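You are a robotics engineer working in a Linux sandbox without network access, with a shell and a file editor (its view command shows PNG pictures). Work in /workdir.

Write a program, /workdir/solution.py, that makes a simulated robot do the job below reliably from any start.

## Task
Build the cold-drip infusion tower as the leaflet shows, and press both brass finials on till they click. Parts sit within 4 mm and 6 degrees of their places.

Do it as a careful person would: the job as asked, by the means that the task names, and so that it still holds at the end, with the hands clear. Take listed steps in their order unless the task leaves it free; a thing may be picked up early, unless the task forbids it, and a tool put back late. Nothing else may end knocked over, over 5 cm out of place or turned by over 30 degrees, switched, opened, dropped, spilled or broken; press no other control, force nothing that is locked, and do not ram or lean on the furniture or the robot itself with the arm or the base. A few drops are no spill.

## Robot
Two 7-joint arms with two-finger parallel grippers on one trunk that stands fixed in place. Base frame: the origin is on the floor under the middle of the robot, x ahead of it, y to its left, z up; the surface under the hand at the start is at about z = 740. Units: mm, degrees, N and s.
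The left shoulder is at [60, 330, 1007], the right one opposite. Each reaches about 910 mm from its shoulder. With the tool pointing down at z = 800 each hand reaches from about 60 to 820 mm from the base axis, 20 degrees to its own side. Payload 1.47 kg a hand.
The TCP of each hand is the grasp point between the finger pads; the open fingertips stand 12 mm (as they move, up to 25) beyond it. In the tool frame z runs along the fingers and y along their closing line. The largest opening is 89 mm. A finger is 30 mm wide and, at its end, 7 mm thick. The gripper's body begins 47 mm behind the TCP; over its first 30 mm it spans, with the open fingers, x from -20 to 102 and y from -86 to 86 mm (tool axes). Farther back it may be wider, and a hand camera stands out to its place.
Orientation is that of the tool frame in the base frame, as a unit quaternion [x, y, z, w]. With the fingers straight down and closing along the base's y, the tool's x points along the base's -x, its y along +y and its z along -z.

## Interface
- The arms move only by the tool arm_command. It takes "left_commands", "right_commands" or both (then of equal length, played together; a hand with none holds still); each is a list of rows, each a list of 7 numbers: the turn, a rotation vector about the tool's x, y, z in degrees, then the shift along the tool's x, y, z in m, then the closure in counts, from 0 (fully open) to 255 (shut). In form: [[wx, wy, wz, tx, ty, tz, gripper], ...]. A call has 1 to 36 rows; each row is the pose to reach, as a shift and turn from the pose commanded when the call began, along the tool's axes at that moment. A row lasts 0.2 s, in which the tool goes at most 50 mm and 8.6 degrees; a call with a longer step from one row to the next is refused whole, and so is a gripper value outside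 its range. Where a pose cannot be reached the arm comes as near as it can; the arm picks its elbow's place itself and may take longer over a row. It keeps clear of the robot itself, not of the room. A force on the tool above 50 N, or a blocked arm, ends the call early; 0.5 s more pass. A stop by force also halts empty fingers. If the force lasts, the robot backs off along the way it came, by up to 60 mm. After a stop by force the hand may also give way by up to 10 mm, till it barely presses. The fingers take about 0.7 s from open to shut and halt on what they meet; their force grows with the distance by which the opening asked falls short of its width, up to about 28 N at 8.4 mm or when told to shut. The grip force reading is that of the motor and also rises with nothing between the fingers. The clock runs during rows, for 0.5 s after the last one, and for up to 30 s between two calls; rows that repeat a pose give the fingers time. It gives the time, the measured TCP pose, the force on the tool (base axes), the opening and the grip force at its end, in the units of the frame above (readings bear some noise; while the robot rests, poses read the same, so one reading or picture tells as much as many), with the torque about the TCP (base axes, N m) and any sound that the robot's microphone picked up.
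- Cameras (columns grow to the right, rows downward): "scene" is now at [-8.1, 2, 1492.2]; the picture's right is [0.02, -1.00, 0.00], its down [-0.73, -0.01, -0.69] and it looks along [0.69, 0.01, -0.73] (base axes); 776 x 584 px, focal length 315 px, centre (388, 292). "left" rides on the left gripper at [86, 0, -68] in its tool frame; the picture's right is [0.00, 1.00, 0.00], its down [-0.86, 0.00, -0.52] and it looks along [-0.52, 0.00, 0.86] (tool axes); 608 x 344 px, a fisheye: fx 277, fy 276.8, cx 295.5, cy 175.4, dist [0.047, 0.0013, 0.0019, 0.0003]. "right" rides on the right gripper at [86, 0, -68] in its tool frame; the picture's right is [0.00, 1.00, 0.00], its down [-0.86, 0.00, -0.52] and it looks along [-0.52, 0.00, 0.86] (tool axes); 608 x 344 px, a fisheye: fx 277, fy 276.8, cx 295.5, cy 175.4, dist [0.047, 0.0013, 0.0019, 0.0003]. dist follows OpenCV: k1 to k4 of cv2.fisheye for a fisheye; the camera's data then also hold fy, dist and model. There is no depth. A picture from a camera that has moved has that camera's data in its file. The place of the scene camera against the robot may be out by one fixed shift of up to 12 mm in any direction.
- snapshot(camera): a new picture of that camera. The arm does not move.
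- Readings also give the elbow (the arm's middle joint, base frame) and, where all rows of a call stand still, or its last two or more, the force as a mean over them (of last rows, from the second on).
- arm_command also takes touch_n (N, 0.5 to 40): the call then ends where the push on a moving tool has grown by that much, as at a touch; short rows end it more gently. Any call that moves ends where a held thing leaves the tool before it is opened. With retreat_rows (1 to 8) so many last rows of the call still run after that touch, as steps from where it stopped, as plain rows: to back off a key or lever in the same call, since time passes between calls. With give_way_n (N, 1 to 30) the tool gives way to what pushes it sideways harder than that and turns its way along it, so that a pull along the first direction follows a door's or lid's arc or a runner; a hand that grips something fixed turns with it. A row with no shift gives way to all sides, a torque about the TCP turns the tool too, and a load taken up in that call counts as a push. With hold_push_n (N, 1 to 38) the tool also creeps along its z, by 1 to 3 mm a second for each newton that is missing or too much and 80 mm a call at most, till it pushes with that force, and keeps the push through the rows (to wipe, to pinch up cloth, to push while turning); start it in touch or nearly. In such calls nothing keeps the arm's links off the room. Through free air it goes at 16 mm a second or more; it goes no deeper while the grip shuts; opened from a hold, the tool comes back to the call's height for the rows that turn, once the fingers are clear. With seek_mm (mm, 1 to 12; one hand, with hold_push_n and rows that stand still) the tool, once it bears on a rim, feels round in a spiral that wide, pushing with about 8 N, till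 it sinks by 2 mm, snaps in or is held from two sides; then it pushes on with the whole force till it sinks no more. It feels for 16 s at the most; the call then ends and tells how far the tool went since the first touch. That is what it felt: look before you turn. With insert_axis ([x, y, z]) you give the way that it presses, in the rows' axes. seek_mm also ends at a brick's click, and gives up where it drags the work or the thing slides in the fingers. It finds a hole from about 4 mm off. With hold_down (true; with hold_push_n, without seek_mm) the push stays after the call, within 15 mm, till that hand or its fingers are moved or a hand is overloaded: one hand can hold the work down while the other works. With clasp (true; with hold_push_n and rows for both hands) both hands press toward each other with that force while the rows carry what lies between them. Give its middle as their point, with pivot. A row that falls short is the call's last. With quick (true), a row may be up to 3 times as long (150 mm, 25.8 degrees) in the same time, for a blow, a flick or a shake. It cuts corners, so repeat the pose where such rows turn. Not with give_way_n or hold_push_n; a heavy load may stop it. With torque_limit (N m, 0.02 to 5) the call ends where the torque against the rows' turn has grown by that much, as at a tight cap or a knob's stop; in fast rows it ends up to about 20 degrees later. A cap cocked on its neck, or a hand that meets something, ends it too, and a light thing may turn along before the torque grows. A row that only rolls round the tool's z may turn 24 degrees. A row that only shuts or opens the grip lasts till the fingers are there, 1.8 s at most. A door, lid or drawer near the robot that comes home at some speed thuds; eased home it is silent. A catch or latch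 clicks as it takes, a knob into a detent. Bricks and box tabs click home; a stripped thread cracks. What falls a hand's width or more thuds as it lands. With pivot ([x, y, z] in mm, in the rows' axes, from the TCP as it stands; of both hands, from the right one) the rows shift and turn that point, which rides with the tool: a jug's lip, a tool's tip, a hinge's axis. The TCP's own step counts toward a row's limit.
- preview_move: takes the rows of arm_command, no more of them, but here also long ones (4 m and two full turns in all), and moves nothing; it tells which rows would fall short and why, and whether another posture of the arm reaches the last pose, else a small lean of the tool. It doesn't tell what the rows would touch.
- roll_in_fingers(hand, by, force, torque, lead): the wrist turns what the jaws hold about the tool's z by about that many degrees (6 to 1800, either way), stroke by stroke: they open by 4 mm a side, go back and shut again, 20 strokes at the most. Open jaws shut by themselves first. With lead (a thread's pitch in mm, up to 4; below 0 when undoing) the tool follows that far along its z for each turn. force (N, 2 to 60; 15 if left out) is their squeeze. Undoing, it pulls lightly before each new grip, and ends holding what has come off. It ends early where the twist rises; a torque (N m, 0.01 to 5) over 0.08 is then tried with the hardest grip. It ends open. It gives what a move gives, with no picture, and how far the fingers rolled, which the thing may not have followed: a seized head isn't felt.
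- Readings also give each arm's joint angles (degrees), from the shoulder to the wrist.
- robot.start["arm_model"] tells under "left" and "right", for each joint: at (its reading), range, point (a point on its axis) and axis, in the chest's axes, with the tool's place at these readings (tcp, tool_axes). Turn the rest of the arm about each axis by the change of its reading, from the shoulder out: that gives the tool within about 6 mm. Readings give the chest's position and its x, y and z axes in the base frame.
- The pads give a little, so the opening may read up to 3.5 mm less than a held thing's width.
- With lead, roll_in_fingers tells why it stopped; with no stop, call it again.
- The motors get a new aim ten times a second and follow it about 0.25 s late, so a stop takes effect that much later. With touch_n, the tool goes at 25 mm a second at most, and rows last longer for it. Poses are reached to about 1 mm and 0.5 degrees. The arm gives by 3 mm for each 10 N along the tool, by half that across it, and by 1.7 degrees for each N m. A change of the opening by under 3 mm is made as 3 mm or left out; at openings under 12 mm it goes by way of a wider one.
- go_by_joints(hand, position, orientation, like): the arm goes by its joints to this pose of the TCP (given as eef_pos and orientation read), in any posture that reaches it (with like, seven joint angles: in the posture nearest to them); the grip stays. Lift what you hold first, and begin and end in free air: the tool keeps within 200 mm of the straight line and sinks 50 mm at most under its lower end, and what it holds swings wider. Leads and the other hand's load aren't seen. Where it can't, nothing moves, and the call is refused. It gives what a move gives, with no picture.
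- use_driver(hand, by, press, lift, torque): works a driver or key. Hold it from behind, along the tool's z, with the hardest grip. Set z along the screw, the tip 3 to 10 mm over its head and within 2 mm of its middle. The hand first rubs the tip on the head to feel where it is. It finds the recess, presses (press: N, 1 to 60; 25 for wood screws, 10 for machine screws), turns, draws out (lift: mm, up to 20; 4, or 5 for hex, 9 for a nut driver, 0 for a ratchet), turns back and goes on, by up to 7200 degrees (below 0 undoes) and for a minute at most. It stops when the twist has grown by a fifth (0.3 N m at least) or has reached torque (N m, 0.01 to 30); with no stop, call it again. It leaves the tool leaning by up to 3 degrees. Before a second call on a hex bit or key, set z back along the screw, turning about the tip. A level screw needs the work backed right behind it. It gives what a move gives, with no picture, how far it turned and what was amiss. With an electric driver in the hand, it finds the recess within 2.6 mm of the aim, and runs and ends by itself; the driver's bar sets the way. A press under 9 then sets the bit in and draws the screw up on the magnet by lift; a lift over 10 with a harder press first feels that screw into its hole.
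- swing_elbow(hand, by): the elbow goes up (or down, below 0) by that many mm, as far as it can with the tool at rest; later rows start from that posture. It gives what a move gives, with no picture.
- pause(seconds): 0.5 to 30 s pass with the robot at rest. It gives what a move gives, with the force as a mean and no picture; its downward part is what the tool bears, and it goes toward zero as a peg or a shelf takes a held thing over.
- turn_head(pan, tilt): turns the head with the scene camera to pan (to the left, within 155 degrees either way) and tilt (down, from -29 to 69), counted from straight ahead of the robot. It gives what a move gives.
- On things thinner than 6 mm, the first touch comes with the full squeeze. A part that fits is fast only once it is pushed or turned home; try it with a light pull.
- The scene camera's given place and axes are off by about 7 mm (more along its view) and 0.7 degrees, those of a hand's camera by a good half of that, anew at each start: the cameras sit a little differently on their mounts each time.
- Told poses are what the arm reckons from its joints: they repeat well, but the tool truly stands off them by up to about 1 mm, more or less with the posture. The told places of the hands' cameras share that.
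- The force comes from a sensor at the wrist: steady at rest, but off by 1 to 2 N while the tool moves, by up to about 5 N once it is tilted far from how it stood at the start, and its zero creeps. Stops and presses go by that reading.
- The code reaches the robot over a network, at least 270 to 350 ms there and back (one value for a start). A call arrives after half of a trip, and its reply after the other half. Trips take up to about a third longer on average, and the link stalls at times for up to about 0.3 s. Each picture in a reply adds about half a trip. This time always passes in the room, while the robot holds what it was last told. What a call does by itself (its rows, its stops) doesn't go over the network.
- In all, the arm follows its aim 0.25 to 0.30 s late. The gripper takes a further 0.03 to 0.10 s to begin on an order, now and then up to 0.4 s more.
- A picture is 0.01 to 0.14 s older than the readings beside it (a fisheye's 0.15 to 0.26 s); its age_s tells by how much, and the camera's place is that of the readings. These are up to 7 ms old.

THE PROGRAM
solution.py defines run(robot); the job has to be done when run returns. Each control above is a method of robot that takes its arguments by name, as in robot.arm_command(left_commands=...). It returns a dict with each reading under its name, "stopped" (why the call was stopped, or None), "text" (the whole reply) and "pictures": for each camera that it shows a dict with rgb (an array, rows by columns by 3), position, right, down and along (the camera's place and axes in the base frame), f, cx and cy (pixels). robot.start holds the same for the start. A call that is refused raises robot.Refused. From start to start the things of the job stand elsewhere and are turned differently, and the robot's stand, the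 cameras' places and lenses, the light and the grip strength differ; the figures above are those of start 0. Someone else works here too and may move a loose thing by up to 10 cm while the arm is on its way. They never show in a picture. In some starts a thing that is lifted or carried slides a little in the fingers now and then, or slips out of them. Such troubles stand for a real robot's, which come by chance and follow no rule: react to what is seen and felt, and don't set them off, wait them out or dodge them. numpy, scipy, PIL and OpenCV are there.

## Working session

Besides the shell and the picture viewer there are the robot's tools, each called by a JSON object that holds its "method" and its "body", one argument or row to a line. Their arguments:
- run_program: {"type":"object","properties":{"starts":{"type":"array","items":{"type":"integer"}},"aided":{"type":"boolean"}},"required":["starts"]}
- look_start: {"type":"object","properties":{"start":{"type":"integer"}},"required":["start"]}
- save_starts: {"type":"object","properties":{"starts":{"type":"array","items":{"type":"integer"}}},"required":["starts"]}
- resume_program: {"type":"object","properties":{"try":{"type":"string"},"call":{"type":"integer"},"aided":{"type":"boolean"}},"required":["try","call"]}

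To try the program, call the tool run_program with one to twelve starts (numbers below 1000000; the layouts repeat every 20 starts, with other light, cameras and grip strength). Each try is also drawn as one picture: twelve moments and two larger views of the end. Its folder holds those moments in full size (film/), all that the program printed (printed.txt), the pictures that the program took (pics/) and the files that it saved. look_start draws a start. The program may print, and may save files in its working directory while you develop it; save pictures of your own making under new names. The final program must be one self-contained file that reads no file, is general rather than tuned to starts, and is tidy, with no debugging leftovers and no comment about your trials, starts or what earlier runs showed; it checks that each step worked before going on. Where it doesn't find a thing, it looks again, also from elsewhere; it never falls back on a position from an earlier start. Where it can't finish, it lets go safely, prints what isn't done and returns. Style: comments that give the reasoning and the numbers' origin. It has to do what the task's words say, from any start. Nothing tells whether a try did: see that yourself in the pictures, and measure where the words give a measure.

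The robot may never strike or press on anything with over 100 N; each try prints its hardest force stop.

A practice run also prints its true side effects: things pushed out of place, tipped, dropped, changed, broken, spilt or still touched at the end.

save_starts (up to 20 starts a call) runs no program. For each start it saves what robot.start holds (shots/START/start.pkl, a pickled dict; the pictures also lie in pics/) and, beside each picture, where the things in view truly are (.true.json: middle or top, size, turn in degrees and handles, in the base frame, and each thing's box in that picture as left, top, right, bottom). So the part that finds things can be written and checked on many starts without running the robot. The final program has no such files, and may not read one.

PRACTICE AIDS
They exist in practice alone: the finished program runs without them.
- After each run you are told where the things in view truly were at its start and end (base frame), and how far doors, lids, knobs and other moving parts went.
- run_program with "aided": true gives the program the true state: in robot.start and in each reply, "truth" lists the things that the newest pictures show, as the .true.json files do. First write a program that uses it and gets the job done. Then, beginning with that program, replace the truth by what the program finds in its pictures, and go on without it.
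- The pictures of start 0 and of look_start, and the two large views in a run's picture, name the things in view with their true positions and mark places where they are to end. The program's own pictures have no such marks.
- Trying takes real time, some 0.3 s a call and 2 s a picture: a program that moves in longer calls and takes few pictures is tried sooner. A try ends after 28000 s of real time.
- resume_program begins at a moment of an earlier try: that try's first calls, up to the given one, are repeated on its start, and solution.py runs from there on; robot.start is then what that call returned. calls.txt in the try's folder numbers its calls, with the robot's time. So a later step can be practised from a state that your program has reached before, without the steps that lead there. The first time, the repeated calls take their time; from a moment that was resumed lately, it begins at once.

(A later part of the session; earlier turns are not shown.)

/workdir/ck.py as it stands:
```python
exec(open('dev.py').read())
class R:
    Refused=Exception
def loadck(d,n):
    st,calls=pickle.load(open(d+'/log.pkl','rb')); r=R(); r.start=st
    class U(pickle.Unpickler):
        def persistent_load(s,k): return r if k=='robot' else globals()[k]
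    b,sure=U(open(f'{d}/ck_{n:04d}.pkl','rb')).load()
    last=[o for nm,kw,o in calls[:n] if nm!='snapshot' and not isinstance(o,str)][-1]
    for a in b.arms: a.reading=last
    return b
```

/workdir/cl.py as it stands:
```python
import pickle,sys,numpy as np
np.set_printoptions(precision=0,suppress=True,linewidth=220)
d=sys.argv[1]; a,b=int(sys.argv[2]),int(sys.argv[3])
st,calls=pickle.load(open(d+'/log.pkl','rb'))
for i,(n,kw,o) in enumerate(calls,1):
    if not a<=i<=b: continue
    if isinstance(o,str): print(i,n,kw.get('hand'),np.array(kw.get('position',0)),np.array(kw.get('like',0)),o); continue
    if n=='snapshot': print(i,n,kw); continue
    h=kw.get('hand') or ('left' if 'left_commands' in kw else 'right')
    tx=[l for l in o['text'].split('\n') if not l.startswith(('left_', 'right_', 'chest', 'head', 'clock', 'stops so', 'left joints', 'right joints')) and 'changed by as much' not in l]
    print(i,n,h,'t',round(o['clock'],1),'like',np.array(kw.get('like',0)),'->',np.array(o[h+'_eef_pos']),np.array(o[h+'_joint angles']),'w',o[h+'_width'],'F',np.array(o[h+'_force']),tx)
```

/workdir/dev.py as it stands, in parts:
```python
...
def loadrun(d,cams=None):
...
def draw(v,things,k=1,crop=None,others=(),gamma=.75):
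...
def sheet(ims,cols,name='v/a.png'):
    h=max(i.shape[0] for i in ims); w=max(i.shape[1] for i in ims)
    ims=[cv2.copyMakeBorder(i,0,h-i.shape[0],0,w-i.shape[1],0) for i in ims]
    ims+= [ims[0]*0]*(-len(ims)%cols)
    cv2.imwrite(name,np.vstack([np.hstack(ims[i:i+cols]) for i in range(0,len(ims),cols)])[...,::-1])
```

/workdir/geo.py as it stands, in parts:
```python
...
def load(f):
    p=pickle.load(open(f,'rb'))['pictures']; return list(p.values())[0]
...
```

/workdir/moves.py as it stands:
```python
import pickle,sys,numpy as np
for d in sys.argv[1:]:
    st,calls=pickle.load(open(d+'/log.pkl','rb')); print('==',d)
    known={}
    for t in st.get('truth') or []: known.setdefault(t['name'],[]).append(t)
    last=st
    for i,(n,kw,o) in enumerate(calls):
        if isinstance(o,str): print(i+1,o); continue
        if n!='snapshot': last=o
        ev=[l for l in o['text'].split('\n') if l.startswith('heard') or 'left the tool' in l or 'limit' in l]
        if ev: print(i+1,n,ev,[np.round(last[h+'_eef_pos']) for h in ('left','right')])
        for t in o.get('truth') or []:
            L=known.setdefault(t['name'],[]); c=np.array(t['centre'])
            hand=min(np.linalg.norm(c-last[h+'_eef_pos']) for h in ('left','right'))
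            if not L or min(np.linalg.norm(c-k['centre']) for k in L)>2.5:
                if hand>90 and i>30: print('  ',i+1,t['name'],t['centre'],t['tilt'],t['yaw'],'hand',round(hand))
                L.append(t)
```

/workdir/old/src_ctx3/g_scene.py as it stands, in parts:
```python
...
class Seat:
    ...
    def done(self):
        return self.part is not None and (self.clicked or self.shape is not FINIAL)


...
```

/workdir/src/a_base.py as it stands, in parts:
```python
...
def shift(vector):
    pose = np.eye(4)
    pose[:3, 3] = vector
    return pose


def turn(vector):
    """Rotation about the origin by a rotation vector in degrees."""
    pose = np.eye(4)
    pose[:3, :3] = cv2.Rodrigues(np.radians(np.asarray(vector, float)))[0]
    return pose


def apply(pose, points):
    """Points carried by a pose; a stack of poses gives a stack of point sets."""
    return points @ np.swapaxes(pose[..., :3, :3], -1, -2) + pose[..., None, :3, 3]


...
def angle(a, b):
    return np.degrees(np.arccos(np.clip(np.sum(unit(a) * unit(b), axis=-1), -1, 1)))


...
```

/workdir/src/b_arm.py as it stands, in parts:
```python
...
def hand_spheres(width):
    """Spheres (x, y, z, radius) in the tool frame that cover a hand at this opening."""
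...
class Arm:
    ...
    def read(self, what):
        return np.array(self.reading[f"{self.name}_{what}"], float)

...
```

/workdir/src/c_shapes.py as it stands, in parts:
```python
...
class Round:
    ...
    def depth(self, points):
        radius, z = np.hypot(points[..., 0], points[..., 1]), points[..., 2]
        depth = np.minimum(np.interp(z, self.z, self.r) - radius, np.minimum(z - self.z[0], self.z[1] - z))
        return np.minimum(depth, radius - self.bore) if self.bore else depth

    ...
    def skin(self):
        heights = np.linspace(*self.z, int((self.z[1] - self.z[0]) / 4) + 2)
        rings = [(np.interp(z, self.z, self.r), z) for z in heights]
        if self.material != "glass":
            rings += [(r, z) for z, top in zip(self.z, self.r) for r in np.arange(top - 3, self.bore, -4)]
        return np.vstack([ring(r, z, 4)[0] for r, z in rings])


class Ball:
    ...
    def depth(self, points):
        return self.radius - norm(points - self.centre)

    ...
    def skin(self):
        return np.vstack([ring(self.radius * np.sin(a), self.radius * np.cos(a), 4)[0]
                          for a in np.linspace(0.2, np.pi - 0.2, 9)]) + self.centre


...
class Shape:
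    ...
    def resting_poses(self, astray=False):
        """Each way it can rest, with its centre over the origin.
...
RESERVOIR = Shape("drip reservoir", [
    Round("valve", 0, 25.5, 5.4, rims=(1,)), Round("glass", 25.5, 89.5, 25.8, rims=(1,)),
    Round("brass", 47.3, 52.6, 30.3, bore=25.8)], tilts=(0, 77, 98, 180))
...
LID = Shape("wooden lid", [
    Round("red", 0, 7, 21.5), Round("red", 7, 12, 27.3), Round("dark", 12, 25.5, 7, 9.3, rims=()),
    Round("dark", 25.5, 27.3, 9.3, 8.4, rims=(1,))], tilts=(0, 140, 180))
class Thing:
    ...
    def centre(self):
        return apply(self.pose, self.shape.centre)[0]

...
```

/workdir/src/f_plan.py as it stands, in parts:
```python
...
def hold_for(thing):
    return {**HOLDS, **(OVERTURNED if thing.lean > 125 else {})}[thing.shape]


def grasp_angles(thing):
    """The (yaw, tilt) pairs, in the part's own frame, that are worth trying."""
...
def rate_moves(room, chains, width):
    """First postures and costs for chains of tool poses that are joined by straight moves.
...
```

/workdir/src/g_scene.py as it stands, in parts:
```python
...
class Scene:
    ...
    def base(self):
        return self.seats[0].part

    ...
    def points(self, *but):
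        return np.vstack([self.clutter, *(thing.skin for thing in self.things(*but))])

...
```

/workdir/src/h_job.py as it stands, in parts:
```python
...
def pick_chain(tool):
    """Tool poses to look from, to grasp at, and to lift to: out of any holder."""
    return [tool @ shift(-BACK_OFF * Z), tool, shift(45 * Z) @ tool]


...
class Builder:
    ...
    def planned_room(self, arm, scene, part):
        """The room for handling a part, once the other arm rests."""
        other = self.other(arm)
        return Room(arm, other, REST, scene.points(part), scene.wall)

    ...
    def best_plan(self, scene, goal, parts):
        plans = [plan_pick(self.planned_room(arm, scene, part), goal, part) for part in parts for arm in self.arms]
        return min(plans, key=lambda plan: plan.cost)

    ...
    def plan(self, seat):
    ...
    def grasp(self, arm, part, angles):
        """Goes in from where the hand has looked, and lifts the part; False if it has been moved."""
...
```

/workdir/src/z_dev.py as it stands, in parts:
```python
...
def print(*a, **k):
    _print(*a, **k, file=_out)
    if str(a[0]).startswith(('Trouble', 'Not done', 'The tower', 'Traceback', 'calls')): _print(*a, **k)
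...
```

```bash
cd /workdir && export OMP_NUM_THREADS=1 OPENBLAS_NUM_THREADS=1; python3 cl.py runs/032_start223 258 272 | cut -c1-330; python3 moves.py runs/032_start223 | tail -12; cat > t74.py <<'EOF'
exec(open('ck.py').read())
d='runs/032_start223'
b=loadck(d,334)
V,cams=loadrun(d,b.cameras)
print([(v.n,v.hand) for v in V if v.n>255])
ims=[]
for v in V:
    if 258<v.n<268 or 331<v.n<=334:
        ims.append(draw(v,[],1)); print(v.n,[ (t['centre'],t['tilt'],t['yaw']) for t in v.truth if 'reserv' in t['name']])
sheet(ims,2)
p=[t for t in b.scene.loose if t.shape is RESERVOIR][0]
print(p.pose)
EOF
python3 t74.py
```

```text
258 arm_command left t 541.5 like 0 -> [ 493.   49. 1082.] [23.  8. 11. 89. -2. 84.  4.] w 0.0 F [0. 0. 0.] []
259 go_by_joints left t 544.3 like [-22. -56.  10. 112.   0. 122.   0.] -> [ 177.  332. 1223.] [-21. -56.  10. 112.  -0. 122.   1.] w 0.0 F [ 0. -0.  0.] []
260 arm_command right t 546.0 like 0 -> [ 178. -332. 1223.] [-21. -56.  10. 112.  -0. 122.   1.] w 70.3 F [-0. -0. -0.] []
261 go_by_joints right t 548.5 like [-10.  -2.  10.  96.  55.  78. -68.] -> [ 567. -140. 1214.] [ -9.  -2.   9.  96.  55.  78. -68.] w 70.3 F [ 0. -1.  1.] []
262 go_by_joints right t 550.9 like [   2.   52.   10.   80.  110.   33. -137.] -> [ 811. -134.  840.] [   1.   52.   11.   80.  110.   33. -137.] w 70.3 F [ 1. -1.  0.] []
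263 snapshot {'camera': 'right'}
264 arm_command right t 555.7 like 0 -> [850. -94. 818.] [   7.   65.    9.   62.  105.   29. -128.] w 70.3 F [ 1. -1.  0.] []
265 snapshot {'camera': 'right'}
266 arm_command right t 557.9 like 0 -> [850. -93. 818.] [   7.   65.    9.   62.  105.   29. -128.] w 51.1 F [ 1. -1.  0.] []
267 arm_command right t 560.2 like 0 -> [850. -94. 863.] [   7.   59.    9.   65.  102.   28. -124.] w 23.6 F [ 1. -1.  0.] ['stopped in row 6 (right hand): the held thing left the tool; the commanded pose is now the measured one']
268 pause right t 562.1 like 0 -> [850. -94. 863.] [   7.   59.    9.   65.  102.   28. -124.] w 0.0 F [ 1. -1.  0.] []
269 arm_command left t 564.2 like 0 -> [ 177.  332. 1223.] [-21. -56.  10. 112.  -0. 122.   1.] w 88.8 F [0. 0. 0.] []
270 go_by_joints right t 566.5 like [ -7.   2.   9.  88.  51.  75. -62.] -> [ 593. -142. 1239.] [ -4.   1.   6.  89.  51.  75. -62.] w 0.0 F [ 0. -1.  1.] []
271 go_by_joints right t 568.8 like [-22. -56.  10. 112.   0. 122.   0.] -> [ 177. -332. 1223.] [-21. -56.  10. 112.  -0. 122.   1.] w 0.0 F [-0. -1.  0.] []
272 arm_command right t 570.9 like 0 -> [ 177. -332. 1223.] [-21. -56.  10. 112.  -0. 122.   1.] w 88.8 F [-1. -0.  0.] []
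== runs/032_start223
   35 catch flask [407.0, -151.0, 773.0] 0 162.0 hand 102
224 arm_command ['heard: snap'] [array([ 628.,   44., 1044.]), array([ 177., -332., 1223.])]
256 arm_command ['heard: snap'] [array([ 493.,   49., 1041.]), array([ 177., -332., 1223.])]
   262 extracts sign [689.0, -445.0, 766.0] 0 -90.0 hand 342
267 arm_command ['stopped in row 6 (right hand): the held thing left the tool; the commanded pose is now the measured one'] [array([ 177.,  332., 1223.]), array([850., -94., 863.])]
   268 drip reservoir [814.0, -21.0, 769.0] 77 -153.0 hand 124
   423 concentrates sign [647.0, -445.0, 766.0] 0 -90.0 hand 338
[(263, 'right'), (265, 'right'), (274, 'left'), (276, 'left'), (278, 'left'), (280, 'left'), (282, 'left'), (284, 'left'), (286, 'left'), (289, 'right'), (291, 'right'), (293, 'right'), (295, 'right'), (297, 'right'), (299, 'right'), (301, 'right'), (304, 'left'), (306, 'left'), (308, 'left'), (310, 'left'), (312, 'left'), (314, 'left'), (316, 'left'), (319, 'right'), (321, 'right'), (323, 'right'), (325, 'right'), (327, 'right'), (329, 'right'), (331, 'right'), (334, 'right'), (339, 'left'), (341, 'left'), (343, 'left'), (345, 'left'), (347, 'left'), (349, 'left'), (351, 'left'), (354, 'right'), (356, 'right'), (358, 'right'), (360, 'right'), (362, 'right'), (364, 'right'), (366, 'right'), (369, 'left'), (371, 'left'), (373, 'left'), (375, 'left'), (377, 'left'), (379, 'left'), (381, 'left'), (384, 'right'), (386, 'right'), (388, 'right'), (390, 'right'), (392, 'right'), (394, 'right'), (396, 'right'), (399, 'left'), (401, 'left'), (403, 'left'), (405, 'left'), (407, 'left'), (409, 'left'), (411, 'left'), (414, 'right'), (416, 'right'), (418, 'right'), (420, 'right'), (422, 'right'), (424, 'right'), (426, 'right')]
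263 [([855.0, -90.0, 784.0], 0, -127.0)]
265 [([855.0, -90.0, 784.0], 0, -127.0)]
334 [([814.0, -21.0, 769.0], 77, -153.0)]
[[ -0.1   -0.9   -0.42 833.12]
 [  0.2   -0.43   0.88 -59.55]
 [ -0.97  -0.     0.22 759.31]
 [  0.     0.     0.     1.  ]]
```

View /workdir/v/a.png

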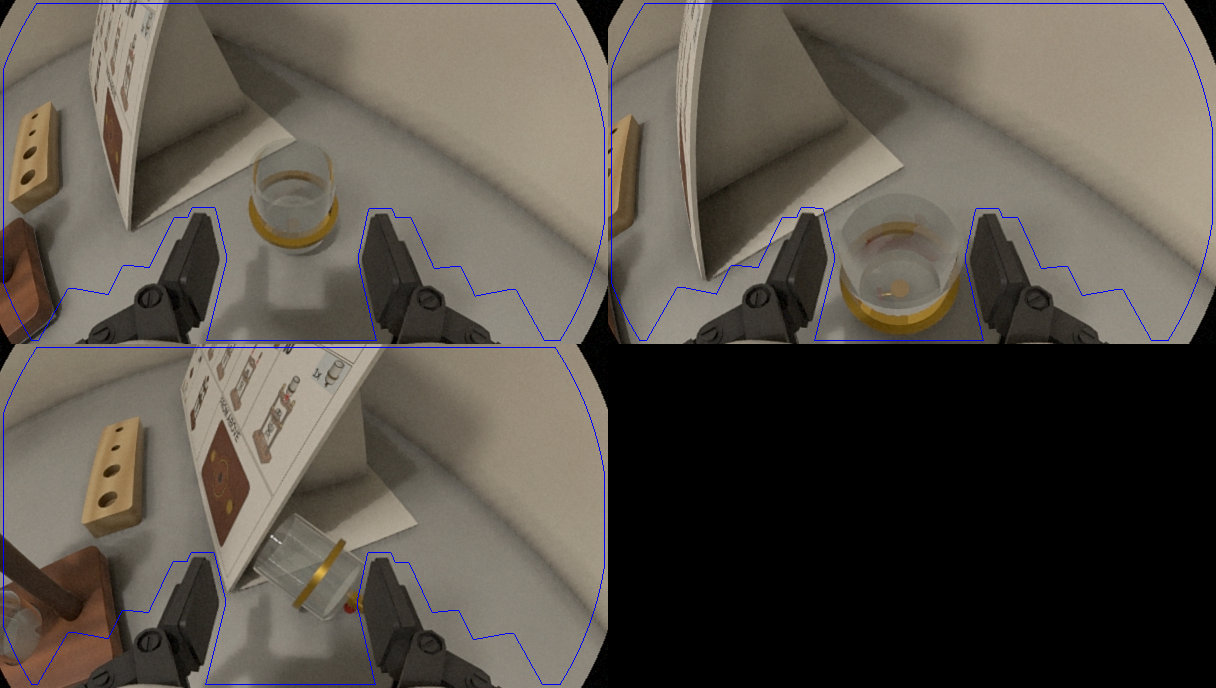

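```bash
cd /workdir && cat t72.py; echo ------; cat t73.py; cat tools_truth.py; grep -h "slipped" -l runs/0{24,25,27,28,30,31,32}_*/printed.txt | while read f; do echo $f $(grep -h -e Trouble -e "Not done" -e "is built" $f | cut -c1-70 | tr '\n' '|'); done
```

```text
# how often has a part that is moved by up to 100 mm at its turn no grasp at all?
exec(open('ck.py').read())
import re,collections
rng=np.random.default_rng(int(sys.argv[1]))
def pick_cost(b,part,skews=(0,)):
    best=np.inf; hold=hold_for(part); sp=hand_spheres(hold.approach)
    for arm in b.arms:
        room=b.planned_room(arm,b.scene,part)
        for sk in skews:
            c=apply(part.pose,hold.height*Z)[0]
            q=Thing(part.shape,shift(c)@turn(sk*Z)@shift(-c)@part.pose)
            g=np.array([hold.grasp(q.pose,*a) for a in grasp_angles(q)])
            cost=rate_moves(room,np.array([pick_chain(q.pose@x) for x in g]),hold.approach)[1]
            cost[(part.shape.depth(apply(g,sp[:,:3]))+sp[:,3]).max(1)>0]=np.inf
            best=min(best,cost.min())
    return best
seen=set(); RES=collections.defaultdict(list); BAD=[]
if __name__=='__main__':
  for d in sorted(glob.glob('runs/03[01]_start*')+glob.glob('runs/02[78]_start*'))[::-1]:
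    lay=int(d.split('start')[1])%20
    if lay in seen or lay%2!=int(sys.argv[1]): continue
    seen.add(lay)
    ns=sorted(int(f[-8:-4]) for f in glob.glob(d+'/ck_*.pkl'))
    for name,hand,n in re.findall(r'PICK (.*?) (left|right) .*call (\d+)',open(d+'/dev.txt').read()):
        if int(n) not in ns or name not in ('finial','drip reservoir','wooden lid','ring shelf','steel filter'): continue
        b=loadck(d,int(n)); seat=next(s for s in b.scene.seats if s.pending)
        parts=[p for p in b.scene.loose if p.shape.name==name and p.pose is not None]
        if not parts or seat.shape.name!=name: continue
        for k in range(14 if name=='finial' else 3):
            p=parts[k%len(parts)]; old=p.pose; c=p.centre
            for _ in range(50):
                p.pose=shift(c+rng.uniform(40,100)*turn(rng.uniform(0,360)*Z)[:3,0])@turn(rng.uniform(0,360)*Z*(name=='finial'))@shift(-c)@old
                if cKDTree(b.scene.points(p)).query(p.skin)[0].min()>4: break
            c0=pick_cost(b,p); c1=pick_cost(b,p,(25,-25,45,-45)) if c0>200 and name=='finial' else c0
            RES[name].append((c0,min(c0,c1)))
            if c0>400: print(lay,name,p.centre.round(),'base',b.scene.base.centre.round(),round(c0,0),round(c1,0),flush=True); BAD.append((d,int(n),name,k%len(parts),p.pose))
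            p.pose=old
  for k,a in RES.items(): a=np.array(a); print(k,len(a),'none',np.isinf(a).mean(0),'>400',(a>400).mean(0))
  pickle.dump(BAD,open(f'v/bad{sys.argv[1]}.pkl','wb'))
------
exec(open('ck.py').read())
class End(Hold):
    def grasp(self,pose,yaw,tilt,aside=0):
        tip=fingertip(self.width); corners=np.array([[15,0,tip],[-15,0,tip]])
        g=tool_pose(self.height*Z,yaw,tilt)@turn(90*Z)@shift([aside,0,self.depth-tip])
        return shift(max(TABLE+1.5-apply(pose@g,corners)[:,2].min(),0)*pose[2,:3])@g
def cost_end(b,p,asides,extra):
    hold=End(33,16.6,10); hold.approach=33+extra; sp=hand_spheres(hold.approach); best=np.inf
    down=np.degrees(np.arctan2(-p.pose[2,1],-p.pose[2,0]))
    A=[(down+90-90*side+lean,side*90,a) for side in (1,-1) for lean in range(-45,46,5) for a in asides]
    g=np.array([hold.grasp(p.pose,*a) for a in A])
    for arm in b.arms:
        c=rate_moves(b.planned_room(arm,b.scene,p),np.array([pick_chain(p.pose@x) for x in g]),hold.approach)[1]
        best=min(best,c.min())
    return best
def cost_side(b,p,extra):
    hold=copy.copy(HOLDS[FINIAL]); hold.approach=23+extra; best=np.inf
    g=np.array([hold.grasp(p.pose,*a) for a in grasp_angles(p)])
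    for arm in b.arms:
        best=min(best,rate_moves(b.planned_room(arm,b.scene,p),np.array([pick_chain(p.pose@x) for x in g]),hold.approach)[1].min())
    return best
out=[]
for d,n,name,k,pose in pickle.load(open(f'v/bad{sys.argv[1]}.pkl','rb')):
    if name!='finial': continue
    b=loadck(d,n); p=[p for p in b.scene.loose if p.shape is FINIAL][k]; p.pose=pose
    r=[cost_end(b,p,[0],20),cost_end(b,p,[0,7,-7],20),cost_end(b,p,[0],10),cost_end(b,p,[0,7,-7],10),cost_side(b,p,10)]
    near=min(b.scene.things(p),key=lambda t:cKDTree(t.skin).query(p.skin)[0].min())
    print(d[-3:],p.centre.round(),np.round(r),near.shape.name,round(cKDTree(near.skin).query(p.skin)[0].min()),'clutter',round(cKDTree(b.scene.clutter).query(p.skin)[0].min())); out.append(r)
out=np.array(out); print(len(out),(out>400).sum(0),(np.minimum(out[:,:4],out[:,4:])>400).sum(0))
import json,glob
def things(s):
    out=[]
    for c in ('scene','left','right'):
        for t in json.load(open(f'shots/{s}/pics/000_{c}.true.json'))['things']:
            if not any(o['name']==t['name'] and o['centre']==t['centre'] for o in out): out.append(t)
    return sorted(out,key=lambda t:t['name'])
if __name__=='__main__':
    import pickle
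    for s in range(20):
        d=pickle.load(open(f'shots/{s}/start.pkl','rb'))
        print('---',s,d['left_eef_pos'],d['right_eef_pos'],d['head pan, tilt'],d['chest position'])
        for t in things(s): print('  ',t['name'],[int(x) for x in t['centre']],[int(x) for x in t['size']],t['yaw'],t['tilt'],t['foot_top_z'])
runs/024_start90/printed.txt Trouble: the steel filter has slipped out of the fingers.|Trouble: the fingers did not close on the steel filter.|Trouble: the fingers did not close on the steel filter.|Trouble: the finial does not go into its place.|The tower is built.|
runs/025_start103/printed.txt Trouble: the drip reservoir has slipped out of the fingers.|The tower is built.|
runs/027_start150/printed.txt Trouble: the finial has slipped out of the fingers.|The tower is built.|
runs/027_start153/printed.txt Trouble: the finial has slipped out of the fingers.|The tower is built.|
runs/030_start183/printed.txt Trouble: the left arm was stopped in row 6 (left hand): the held thing|Trouble: the infusion chamber has slipped out of the fingers.|The tower is built.|
runs/031_start207/printed.txt Trouble: the ring shelf has slipped out of the fingers.|The tower is built.|
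runs/032_start223/printed.txt Trouble: the drip reservoir has slipped out of the fingers.|Trouble: no drip reservoir is to be seen.|Trouble: no grasp brings the drip reservoir to its place.|Trouble: no drip reservoir is to be seen.|Trouble: no drip reservoir is to be seen.|Trouble: no drip reservoir is to be seen.|Not done: drip reservoir, wooden lid.|
runs/032_start236/printed.txt Trouble: the short post has slipped out of the fingers.|The tower is built.|
runs/032_start237/printed.txt Trouble: the catch flask has slipped out of the fingers.|The tower is built.|
```

```bash
cd /workdir && export OMP_NUM_THREADS=1 OPENBLAS_NUM_THREADS=1; cat > t75.py <<'EOF'
# a part that has fallen over near where it stood (or near the tower): is there a plan?
exec(open('ck.py').read())
import re,collections,io,contextlib
rng=np.random.default_rng(int(sys.argv[1]))
seen=set(); RES=collections.defaultdict(list); BAD=[]
for d in sorted(glob.glob('runs/03[012]_start*')+glob.glob('runs/02[78]_start*'))[::-1]:
    lay=int(d.split('start')[1])%20
    if lay in seen or lay%2!=int(sys.argv[1]): continue
    seen.add(lay); done=set()
    ns=sorted(int(f[-8:-4]) for f in glob.glob(d+'/ck_*.pkl'))
    for name,hand,n in re.findall(r'PICK (.*?) (left|right) .*call (\d+)',open(d+'/dev.txt').read()):
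        if int(n) not in ns or name in done or name in ('finial','ring shelf'): continue
        b=loadck(d,int(n)); seat=next(s for s in b.scene.seats if s.pending)
        parts=[p for p in b.scene.loose if p.shape.name==name and p.pose is not None]
        if not parts or seat.shape.name!=name: continue
        done.add(name); p=parts[0]; c=p.centre
        lying=[q for q in p.shape.resting_poses() if angle(q[:3,2],Z)>30 and (angle(q[:3,2],Z)<170 or p.shape is LID)]
        for k in range(3):
            for _ in range(200):
                p.pose=shift((c+rng.uniform(20,90)*turn(rng.uniform(0,360)*Z)[:3,0])*[1,1,0])@lying[rng.integers(len(lying))]
                if cKDTree(b.scene.points(p)).query(p.skin)[0].min()>4 and p.skin[:,1].max()<b.scene.wall: break
            t=time.time(); c0=b.best_plan(b.scene,seat,[p]).cost
            RES[name].append(c0)
            if c0>400: print(lay,name,p.centre.round(),round(p.lean),'base',b.scene.base.centre.round(),round(c0,0),flush=True); BAD.append((d,int(n),name,p.pose))
for k,a in RES.items(): a=np.array(a); print(k,len(a),'none',np.isinf(a).mean().round(2),'>400',(a>400).mean().round(2))
pickle.dump(BAD,open(f'v/lying{sys.argv[1]}.pkl','wb'))
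EOF
(python3 -u t75.py 0 > o1.txt 2>&1 &); python3 -u t75.py 1 > o2.txt 2>&1; sleep 20; tail -7 o1.txt; tail -7 o2.txt
```

```text
8 wooden lid [600. -56. 754.] 180 base [497.  31. 753.] inf
long post 30 none 0.5 >400 0.67
infusion chamber 30 none 0.47 >400 0.5
steel filter 30 none 0.5 >400 1.0
short post 30 none 0.47 >400 0.7
drip reservoir 30 none 0.23 >400 0.23
wooden lid 30 none 0.5 >400 0.5
long post 30 none 0.53 >400 0.57
infusion chamber 30 none 0.4 >400 0.47
steel filter 30 none 0.37 >400 1.0
short post 30 none 0.63 >400 0.7
drip reservoir 30 none 0.23 >400 0.23
wooden lid 27 none 0.48 >400 0.48
catch flask 3 none 0.0 >400 0.0
```

```bash
cd /workdir && export OMP_NUM_THREADS=1 OPENBLAS_NUM_THREADS=1; cat > t76.py <<'EOF'
# the whole planner on the fallen parts that have no direct plan
exec(open('ck.py').read())
import collections,io,contextlib
B=pickle.load(open(f'v/lying{sys.argv[1]}.pkl','rb')); by=collections.defaultdict(list)
for x in B: by[x[2]].append(x)
for name,L in by.items():
  if len(sys.argv)>2 and not any(a in name for a in sys.argv[2:]): continue
  for d,n,_,pose in L[::max(1,len(L)//5)][:5]:
    b=loadck(d,n); seat=next(s for s in b.scene.seats if s.pending)
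    p=[p for p in b.scene.loose if p.shape.name==name and p.pose is not None][0]; p.pose=pose
    b.scene.loose=[q for q in b.scene.loose if q is p or q.shape is not p.shape]
    t=time.time()
    hold=hold_for(p); sp=hand_spheres(hold.approach); g=np.array([hold.grasp(p.pose,*a) for a in grasp_angles(p)]); pk=np.inf
    for arm in b.arms:
        c=rate_moves(b.planned_room(arm,b.scene,p),np.array([pick_chain(p.pose@x) for x in g]),hold.approach)[1]
        c[(p.shape.depth(apply(g,sp[:,:3]))+sp[:,3]).max(1)>0]=np.inf; pk=min(pk,c.min())
    try:
        with contextlib.redirect_stdout(io.StringIO()): pl=b.plan(seat)
        r=f'{pl.cost:.0f} {pl.part.shape.name if pl.part is not p else ""} {"seat" if pl.goal is seat else "spot lean %.0f"%angle(pl.goal.pose[:3,2],Z)} {np.round(pl.angles)}'
    except Trouble as e: r='NONE'
    print(d[-3:],name,p.centre.round(),round(p.lean),'pick only',round(pk,0),'->',r,f'{time.time()-t:.0f}s',flush=True)
EOF
(timeout 1500 python3 -u t76.py 0 > o1.txt 2>&1 &); timeout 560 python3 -u t76.py 1 > o2.txt 2>&1; cat o1.txt o2.txt
```

```text
238 long post [760. 375. 751.] 90 pick only 103.0 -> NONE 0s
236 long post [540. 208. 751.] 90 pick only inf -> NONE 0s
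226 long post [776. 453. 751.] 90 pick only 19.0 -> NONE 0s
200 long post [735. 306. 751.] 90 pick only inf -> NONE 26s
184 long post [711. 430. 751.] 90 pick only 39.0 -> 336  seat [ 0. 70.] 1s
238 infusion chamber [ 773. -253.  769.] 85 pick only 29.0 -> 75  spot lean 85 [  0. 100.] 60s
232 infusion chamber [ 487. -169.  769.] 85 pick only inf -> NONE 0s
226 infusion chamber [ 776. -162.  769.] 85 pick only 94.0 -> 152  spot lean 98 [  0. 125.] 34s
194 infusion chamber [ 627. -121.  774.] 98 pick only 39.0 -> 97  spot lean 85 [ 180. -100.] 25s
182 infusion chamber [ 594. -153.  769.] 85 pick only 499.0 -> 628  spot lean 85 [180. -50.] 206s
238 steel filter [676.  73. 755.] 100 pick only 30.0 -> 110  spot lean 100 [  0. 115.] 94s
232 steel filter [ 320. -146.  755.] 100 pick only inf -> 35 wooden lid spot lean 0 [300   0] 2s
237 long post [745. 322. 751.] 90 pick only 17.0 -> 249  spot lean 90 [180. -85.] 55s
235 long post [597. 388. 751.] 90 pick only inf -> NONE 14s
233 long post [818. 357. 751.] 90 pick only inf -> NONE 0s
227 long post [815. 193. 751.] 90 pick only 80.0 -> 313  spot lean 90 [  0. 130.] 20s
221 long post [720. 366. 751.] 90 pick only 23.0 -> 283  seat [ 0. 85.] 1s
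237 infusion chamber [ 793. -328.  774.] 98 pick only 213.0 -> 242  spot lean 98 [  0. 115.] 160s
235 infusion chamber [ 587. -198.  774.] 98 pick only inf -> NONE 285s
```

```bash
cd /workdir && export OMP_NUM_THREADS=1 OPENBLAS_NUM_THREADS=1; cat o1.txt | tail -12; pkill -f t76.py; (python3 -u t73.py 0 > o1.txt 2>&1 &); python3 -u t73.py 1 > o2.txt 2>&1; sleep 10; cat o1.txt o2.txt
```

```text
236 long post [540. 208. 751.] 90 pick only inf -> NONE 0s
226 long post [776. 453. 751.] 90 pick only 19.0 -> NONE 0s
200 long post [735. 306. 751.] 90 pick only inf -> NONE 26s
184 long post [711. 430. 751.] 90 pick only 39.0 -> 336  seat [ 0. 70.] 1s
238 infusion chamber [ 773. -253.  769.] 85 pick only 29.0 -> 75  spot lean 85 [  0. 100.] 60s
232 infusion chamber [ 487. -169.  769.] 85 pick only inf -> NONE 0s
226 infusion chamber [ 776. -162.  769.] 85 pick only 94.0 -> 152  spot lean 98 [  0. 125.] 34s
194 infusion chamber [ 627. -121.  774.] 98 pick only 39.0 -> 97  spot lean 85 [ 180. -100.] 25s
182 infusion chamber [ 594. -153.  769.] 85 pick only 499.0 -> 628  spot lean 85 [180. -50.] 206s
238 steel filter [676.  73. 755.] 100 pick only 30.0 -> 110  spot lean 100 [  0. 115.] 94s
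232 steel filter [ 320. -146.  755.] 100 pick only inf -> 35 wooden lid spot lean 0 [300   0] 2s
226 steel filter [555. 196. 755.] 100 pick only 19.0 -> 485  spot lean 0 [ 0. 90.] 120s
218 [ 760. -121.  751.] [ inf  inf  inf  inf 510.] base 91 clutter 12
218 [ 715. -147.  751.] [inf inf inf inf inf] base 41 clutter 33
216 [ 420. -127.  751.] [ inf  inf  inf  inf 515.] base 6 clutter 153
216 [ 479. -180.  751.] [22. 22. 22. 22. inf] base 66 clutter 80
212 [522. 124. 751.] [26. 21. 31. 23. inf] base 74 clutter 9
212 [480.  53. 751.] [inf inf inf inf inf] base 5 clutter 77
212 [ 421. -383.  751.] [45. 44. 45. 45. 83.] drip reservoir 102 clutter 24
212 [ 464. -311.  751.] [224.  49. 524.  63.  inf] wooden lid 131 clutter 4
212 [ 433. -386.  751.] [36. 24. 58. 30. inf] drip reservoir 118 clutter 12
210 [508. 209. 751.] [353.  59. 349.  52.  inf] base 82 clutter 12
210 [523.  99. 751.] [ inf 148. 446.  83.  inf] base 15 clutter 73
210 [587. 161. 751.] [44. 29. 42. 27. inf] base 90 clutter 14
210 [574. 155. 751.] [31. 23. 33. 23. inf] base 79 clutter 18
210 [480. 142. 751.] [ inf  99. 257.  71.  inf] base 14 clutter 53
210 [524.  29. 751.] [ inf  inf  inf 532. 269.] base 6 clutter 105
206 [ 678. -192.  751.] [ inf 535.  inf  inf 117.] base 94 clutter 4
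206 [509. -48. 751.] [ inf  inf  inf  inf 247.] base 4 clutter 166
206 [ 629. -205.  751.] [ 96.  59. 139.  51.  inf] base 103 clutter 12
206 [ 650. -108.  751.] [36. 32. 48. 32. inf] base 10 clutter 41
206 [ 527. -103.  751.] [25. 22. 28. 22. inf] base 14 clutter 121
200 [583.  87. 751.] [ inf 420. 462.  95.  inf] base 16 clutter 63
200 [471.  -7. 751.] [ inf 269. 217.  87. 207.] base 17 clutter 191
200 [627.  73. 751.] [ inf 160.  inf 268.  inf] base 7 clutter 24
200 [544.  75. 751.] [ inf  inf  inf 398.  inf] base 7 clutter 102
200 [601.  79. 751.] [ inf  94.  inf 118.  inf] base 5 clutter 41
200 [564.  76. 751.] [126.  46. 144.  45.  inf] base 9 clutter 82
194 [ 509. -224.  751.] [inf inf inf inf inf] drip reservoir 15 clutter 111
194 [ 612. -273.  751.] [ inf 107.  inf 214.  inf] drip reservoir 114 clutter 5
194 [ 450. -140.  751.] [31. 25. 36. 28. inf] drip reservoir 19 clutter 198
194 [ 616. -224.  751.] [ inf  95. 499.  70.  inf] drip reservoir 95 clutter 14
194 [ 625. -208.  751.] [inf inf inf inf inf] drip reservoir 97 clutter 11
194 [ 502. -250.  751.] [24. 22. 24. 22. inf] drip reservoir 40 clutter 114
194 [ 491. -215.  751.] [inf inf inf inf inf] drip reservoir 6 clutter 133
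194 [ 485. -227.  751.] [ inf 229.  inf 171.  inf] drip reservoir 12 clutter 137
217 [ 561. -121.  751.] [24. 19. 24. 19. inf] drip reservoir 31 clutter 161
207 [ 574. -108.  751.] [32. 27. 36. 28. inf] base 15 clutter 161
207 [ 736. -128.  751.] [67. 67. 68. 68. inf] base 12 clutter 51
207 [ 732. -227.  751.] [ inf 110.  inf 122. 434.] base 103 clutter 16
205 [ 447. -139.  751.] [ inf 464.  inf 292.  inf] base 6 clutter 54
205 [ 494. -282.  751.] [37. 37. 48. 48. inf] finial 8 clutter 19
205 [ 558. -218.  751.] [101. 101.  68.  68. 374.] base 85 clutter 18
205 [ 493. -223.  751.] [inf inf inf inf inf] finial 54 clutter 8
205 [ 411. -242.  751.] [30. 22. 28. 22. inf] drip reservoir 31 clutter 88
205 [ 443. -155.  751.] [ 29.  29.  29.  28. 123.] base 23 clutter 51
205 [ 429. -143.  751.] [inf inf inf inf inf] base 8 clutter 67
203 [478. -33. 751.] [41. 28. 55. 32. inf] base 9 clutter 96
203 [438. -17. 751.] [ inf 131. 513.  90. 455.] base 12 clutter 142
203 [443.  89. 751.] [83. 41. 94. 42. inf] base 8 clutter 182
203 [443.  55. 751.] [inf inf inf inf inf] base 5 clutter 182
181 [412.  44. 751.] [24. 19. 29. 21. inf] wooden lid 10 clutter 161
181 [403.  43. 751.] [23. 17. 28. 19. inf] wooden lid 11 clutter 158
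179 [592. 252. 751.] [ inf  inf  inf 382.  inf] base 149 clutter 5
171 [516.  39. 751.] [154.  52.  97.  43. 209.] base 13 clutter 127
171 [552.  42. 751.] [32. 23. 32. 23. inf] base 17 clutter 98
171 [590. -78. 751.] [33. 21. 33. 21. inf] base 133 clutter 18
171 [462.  40. 751.] [311.  62. 384.  67. 153.] base 8 clutter 172
22 [ 7  5  7  3 18] [7 5 7 3]
```

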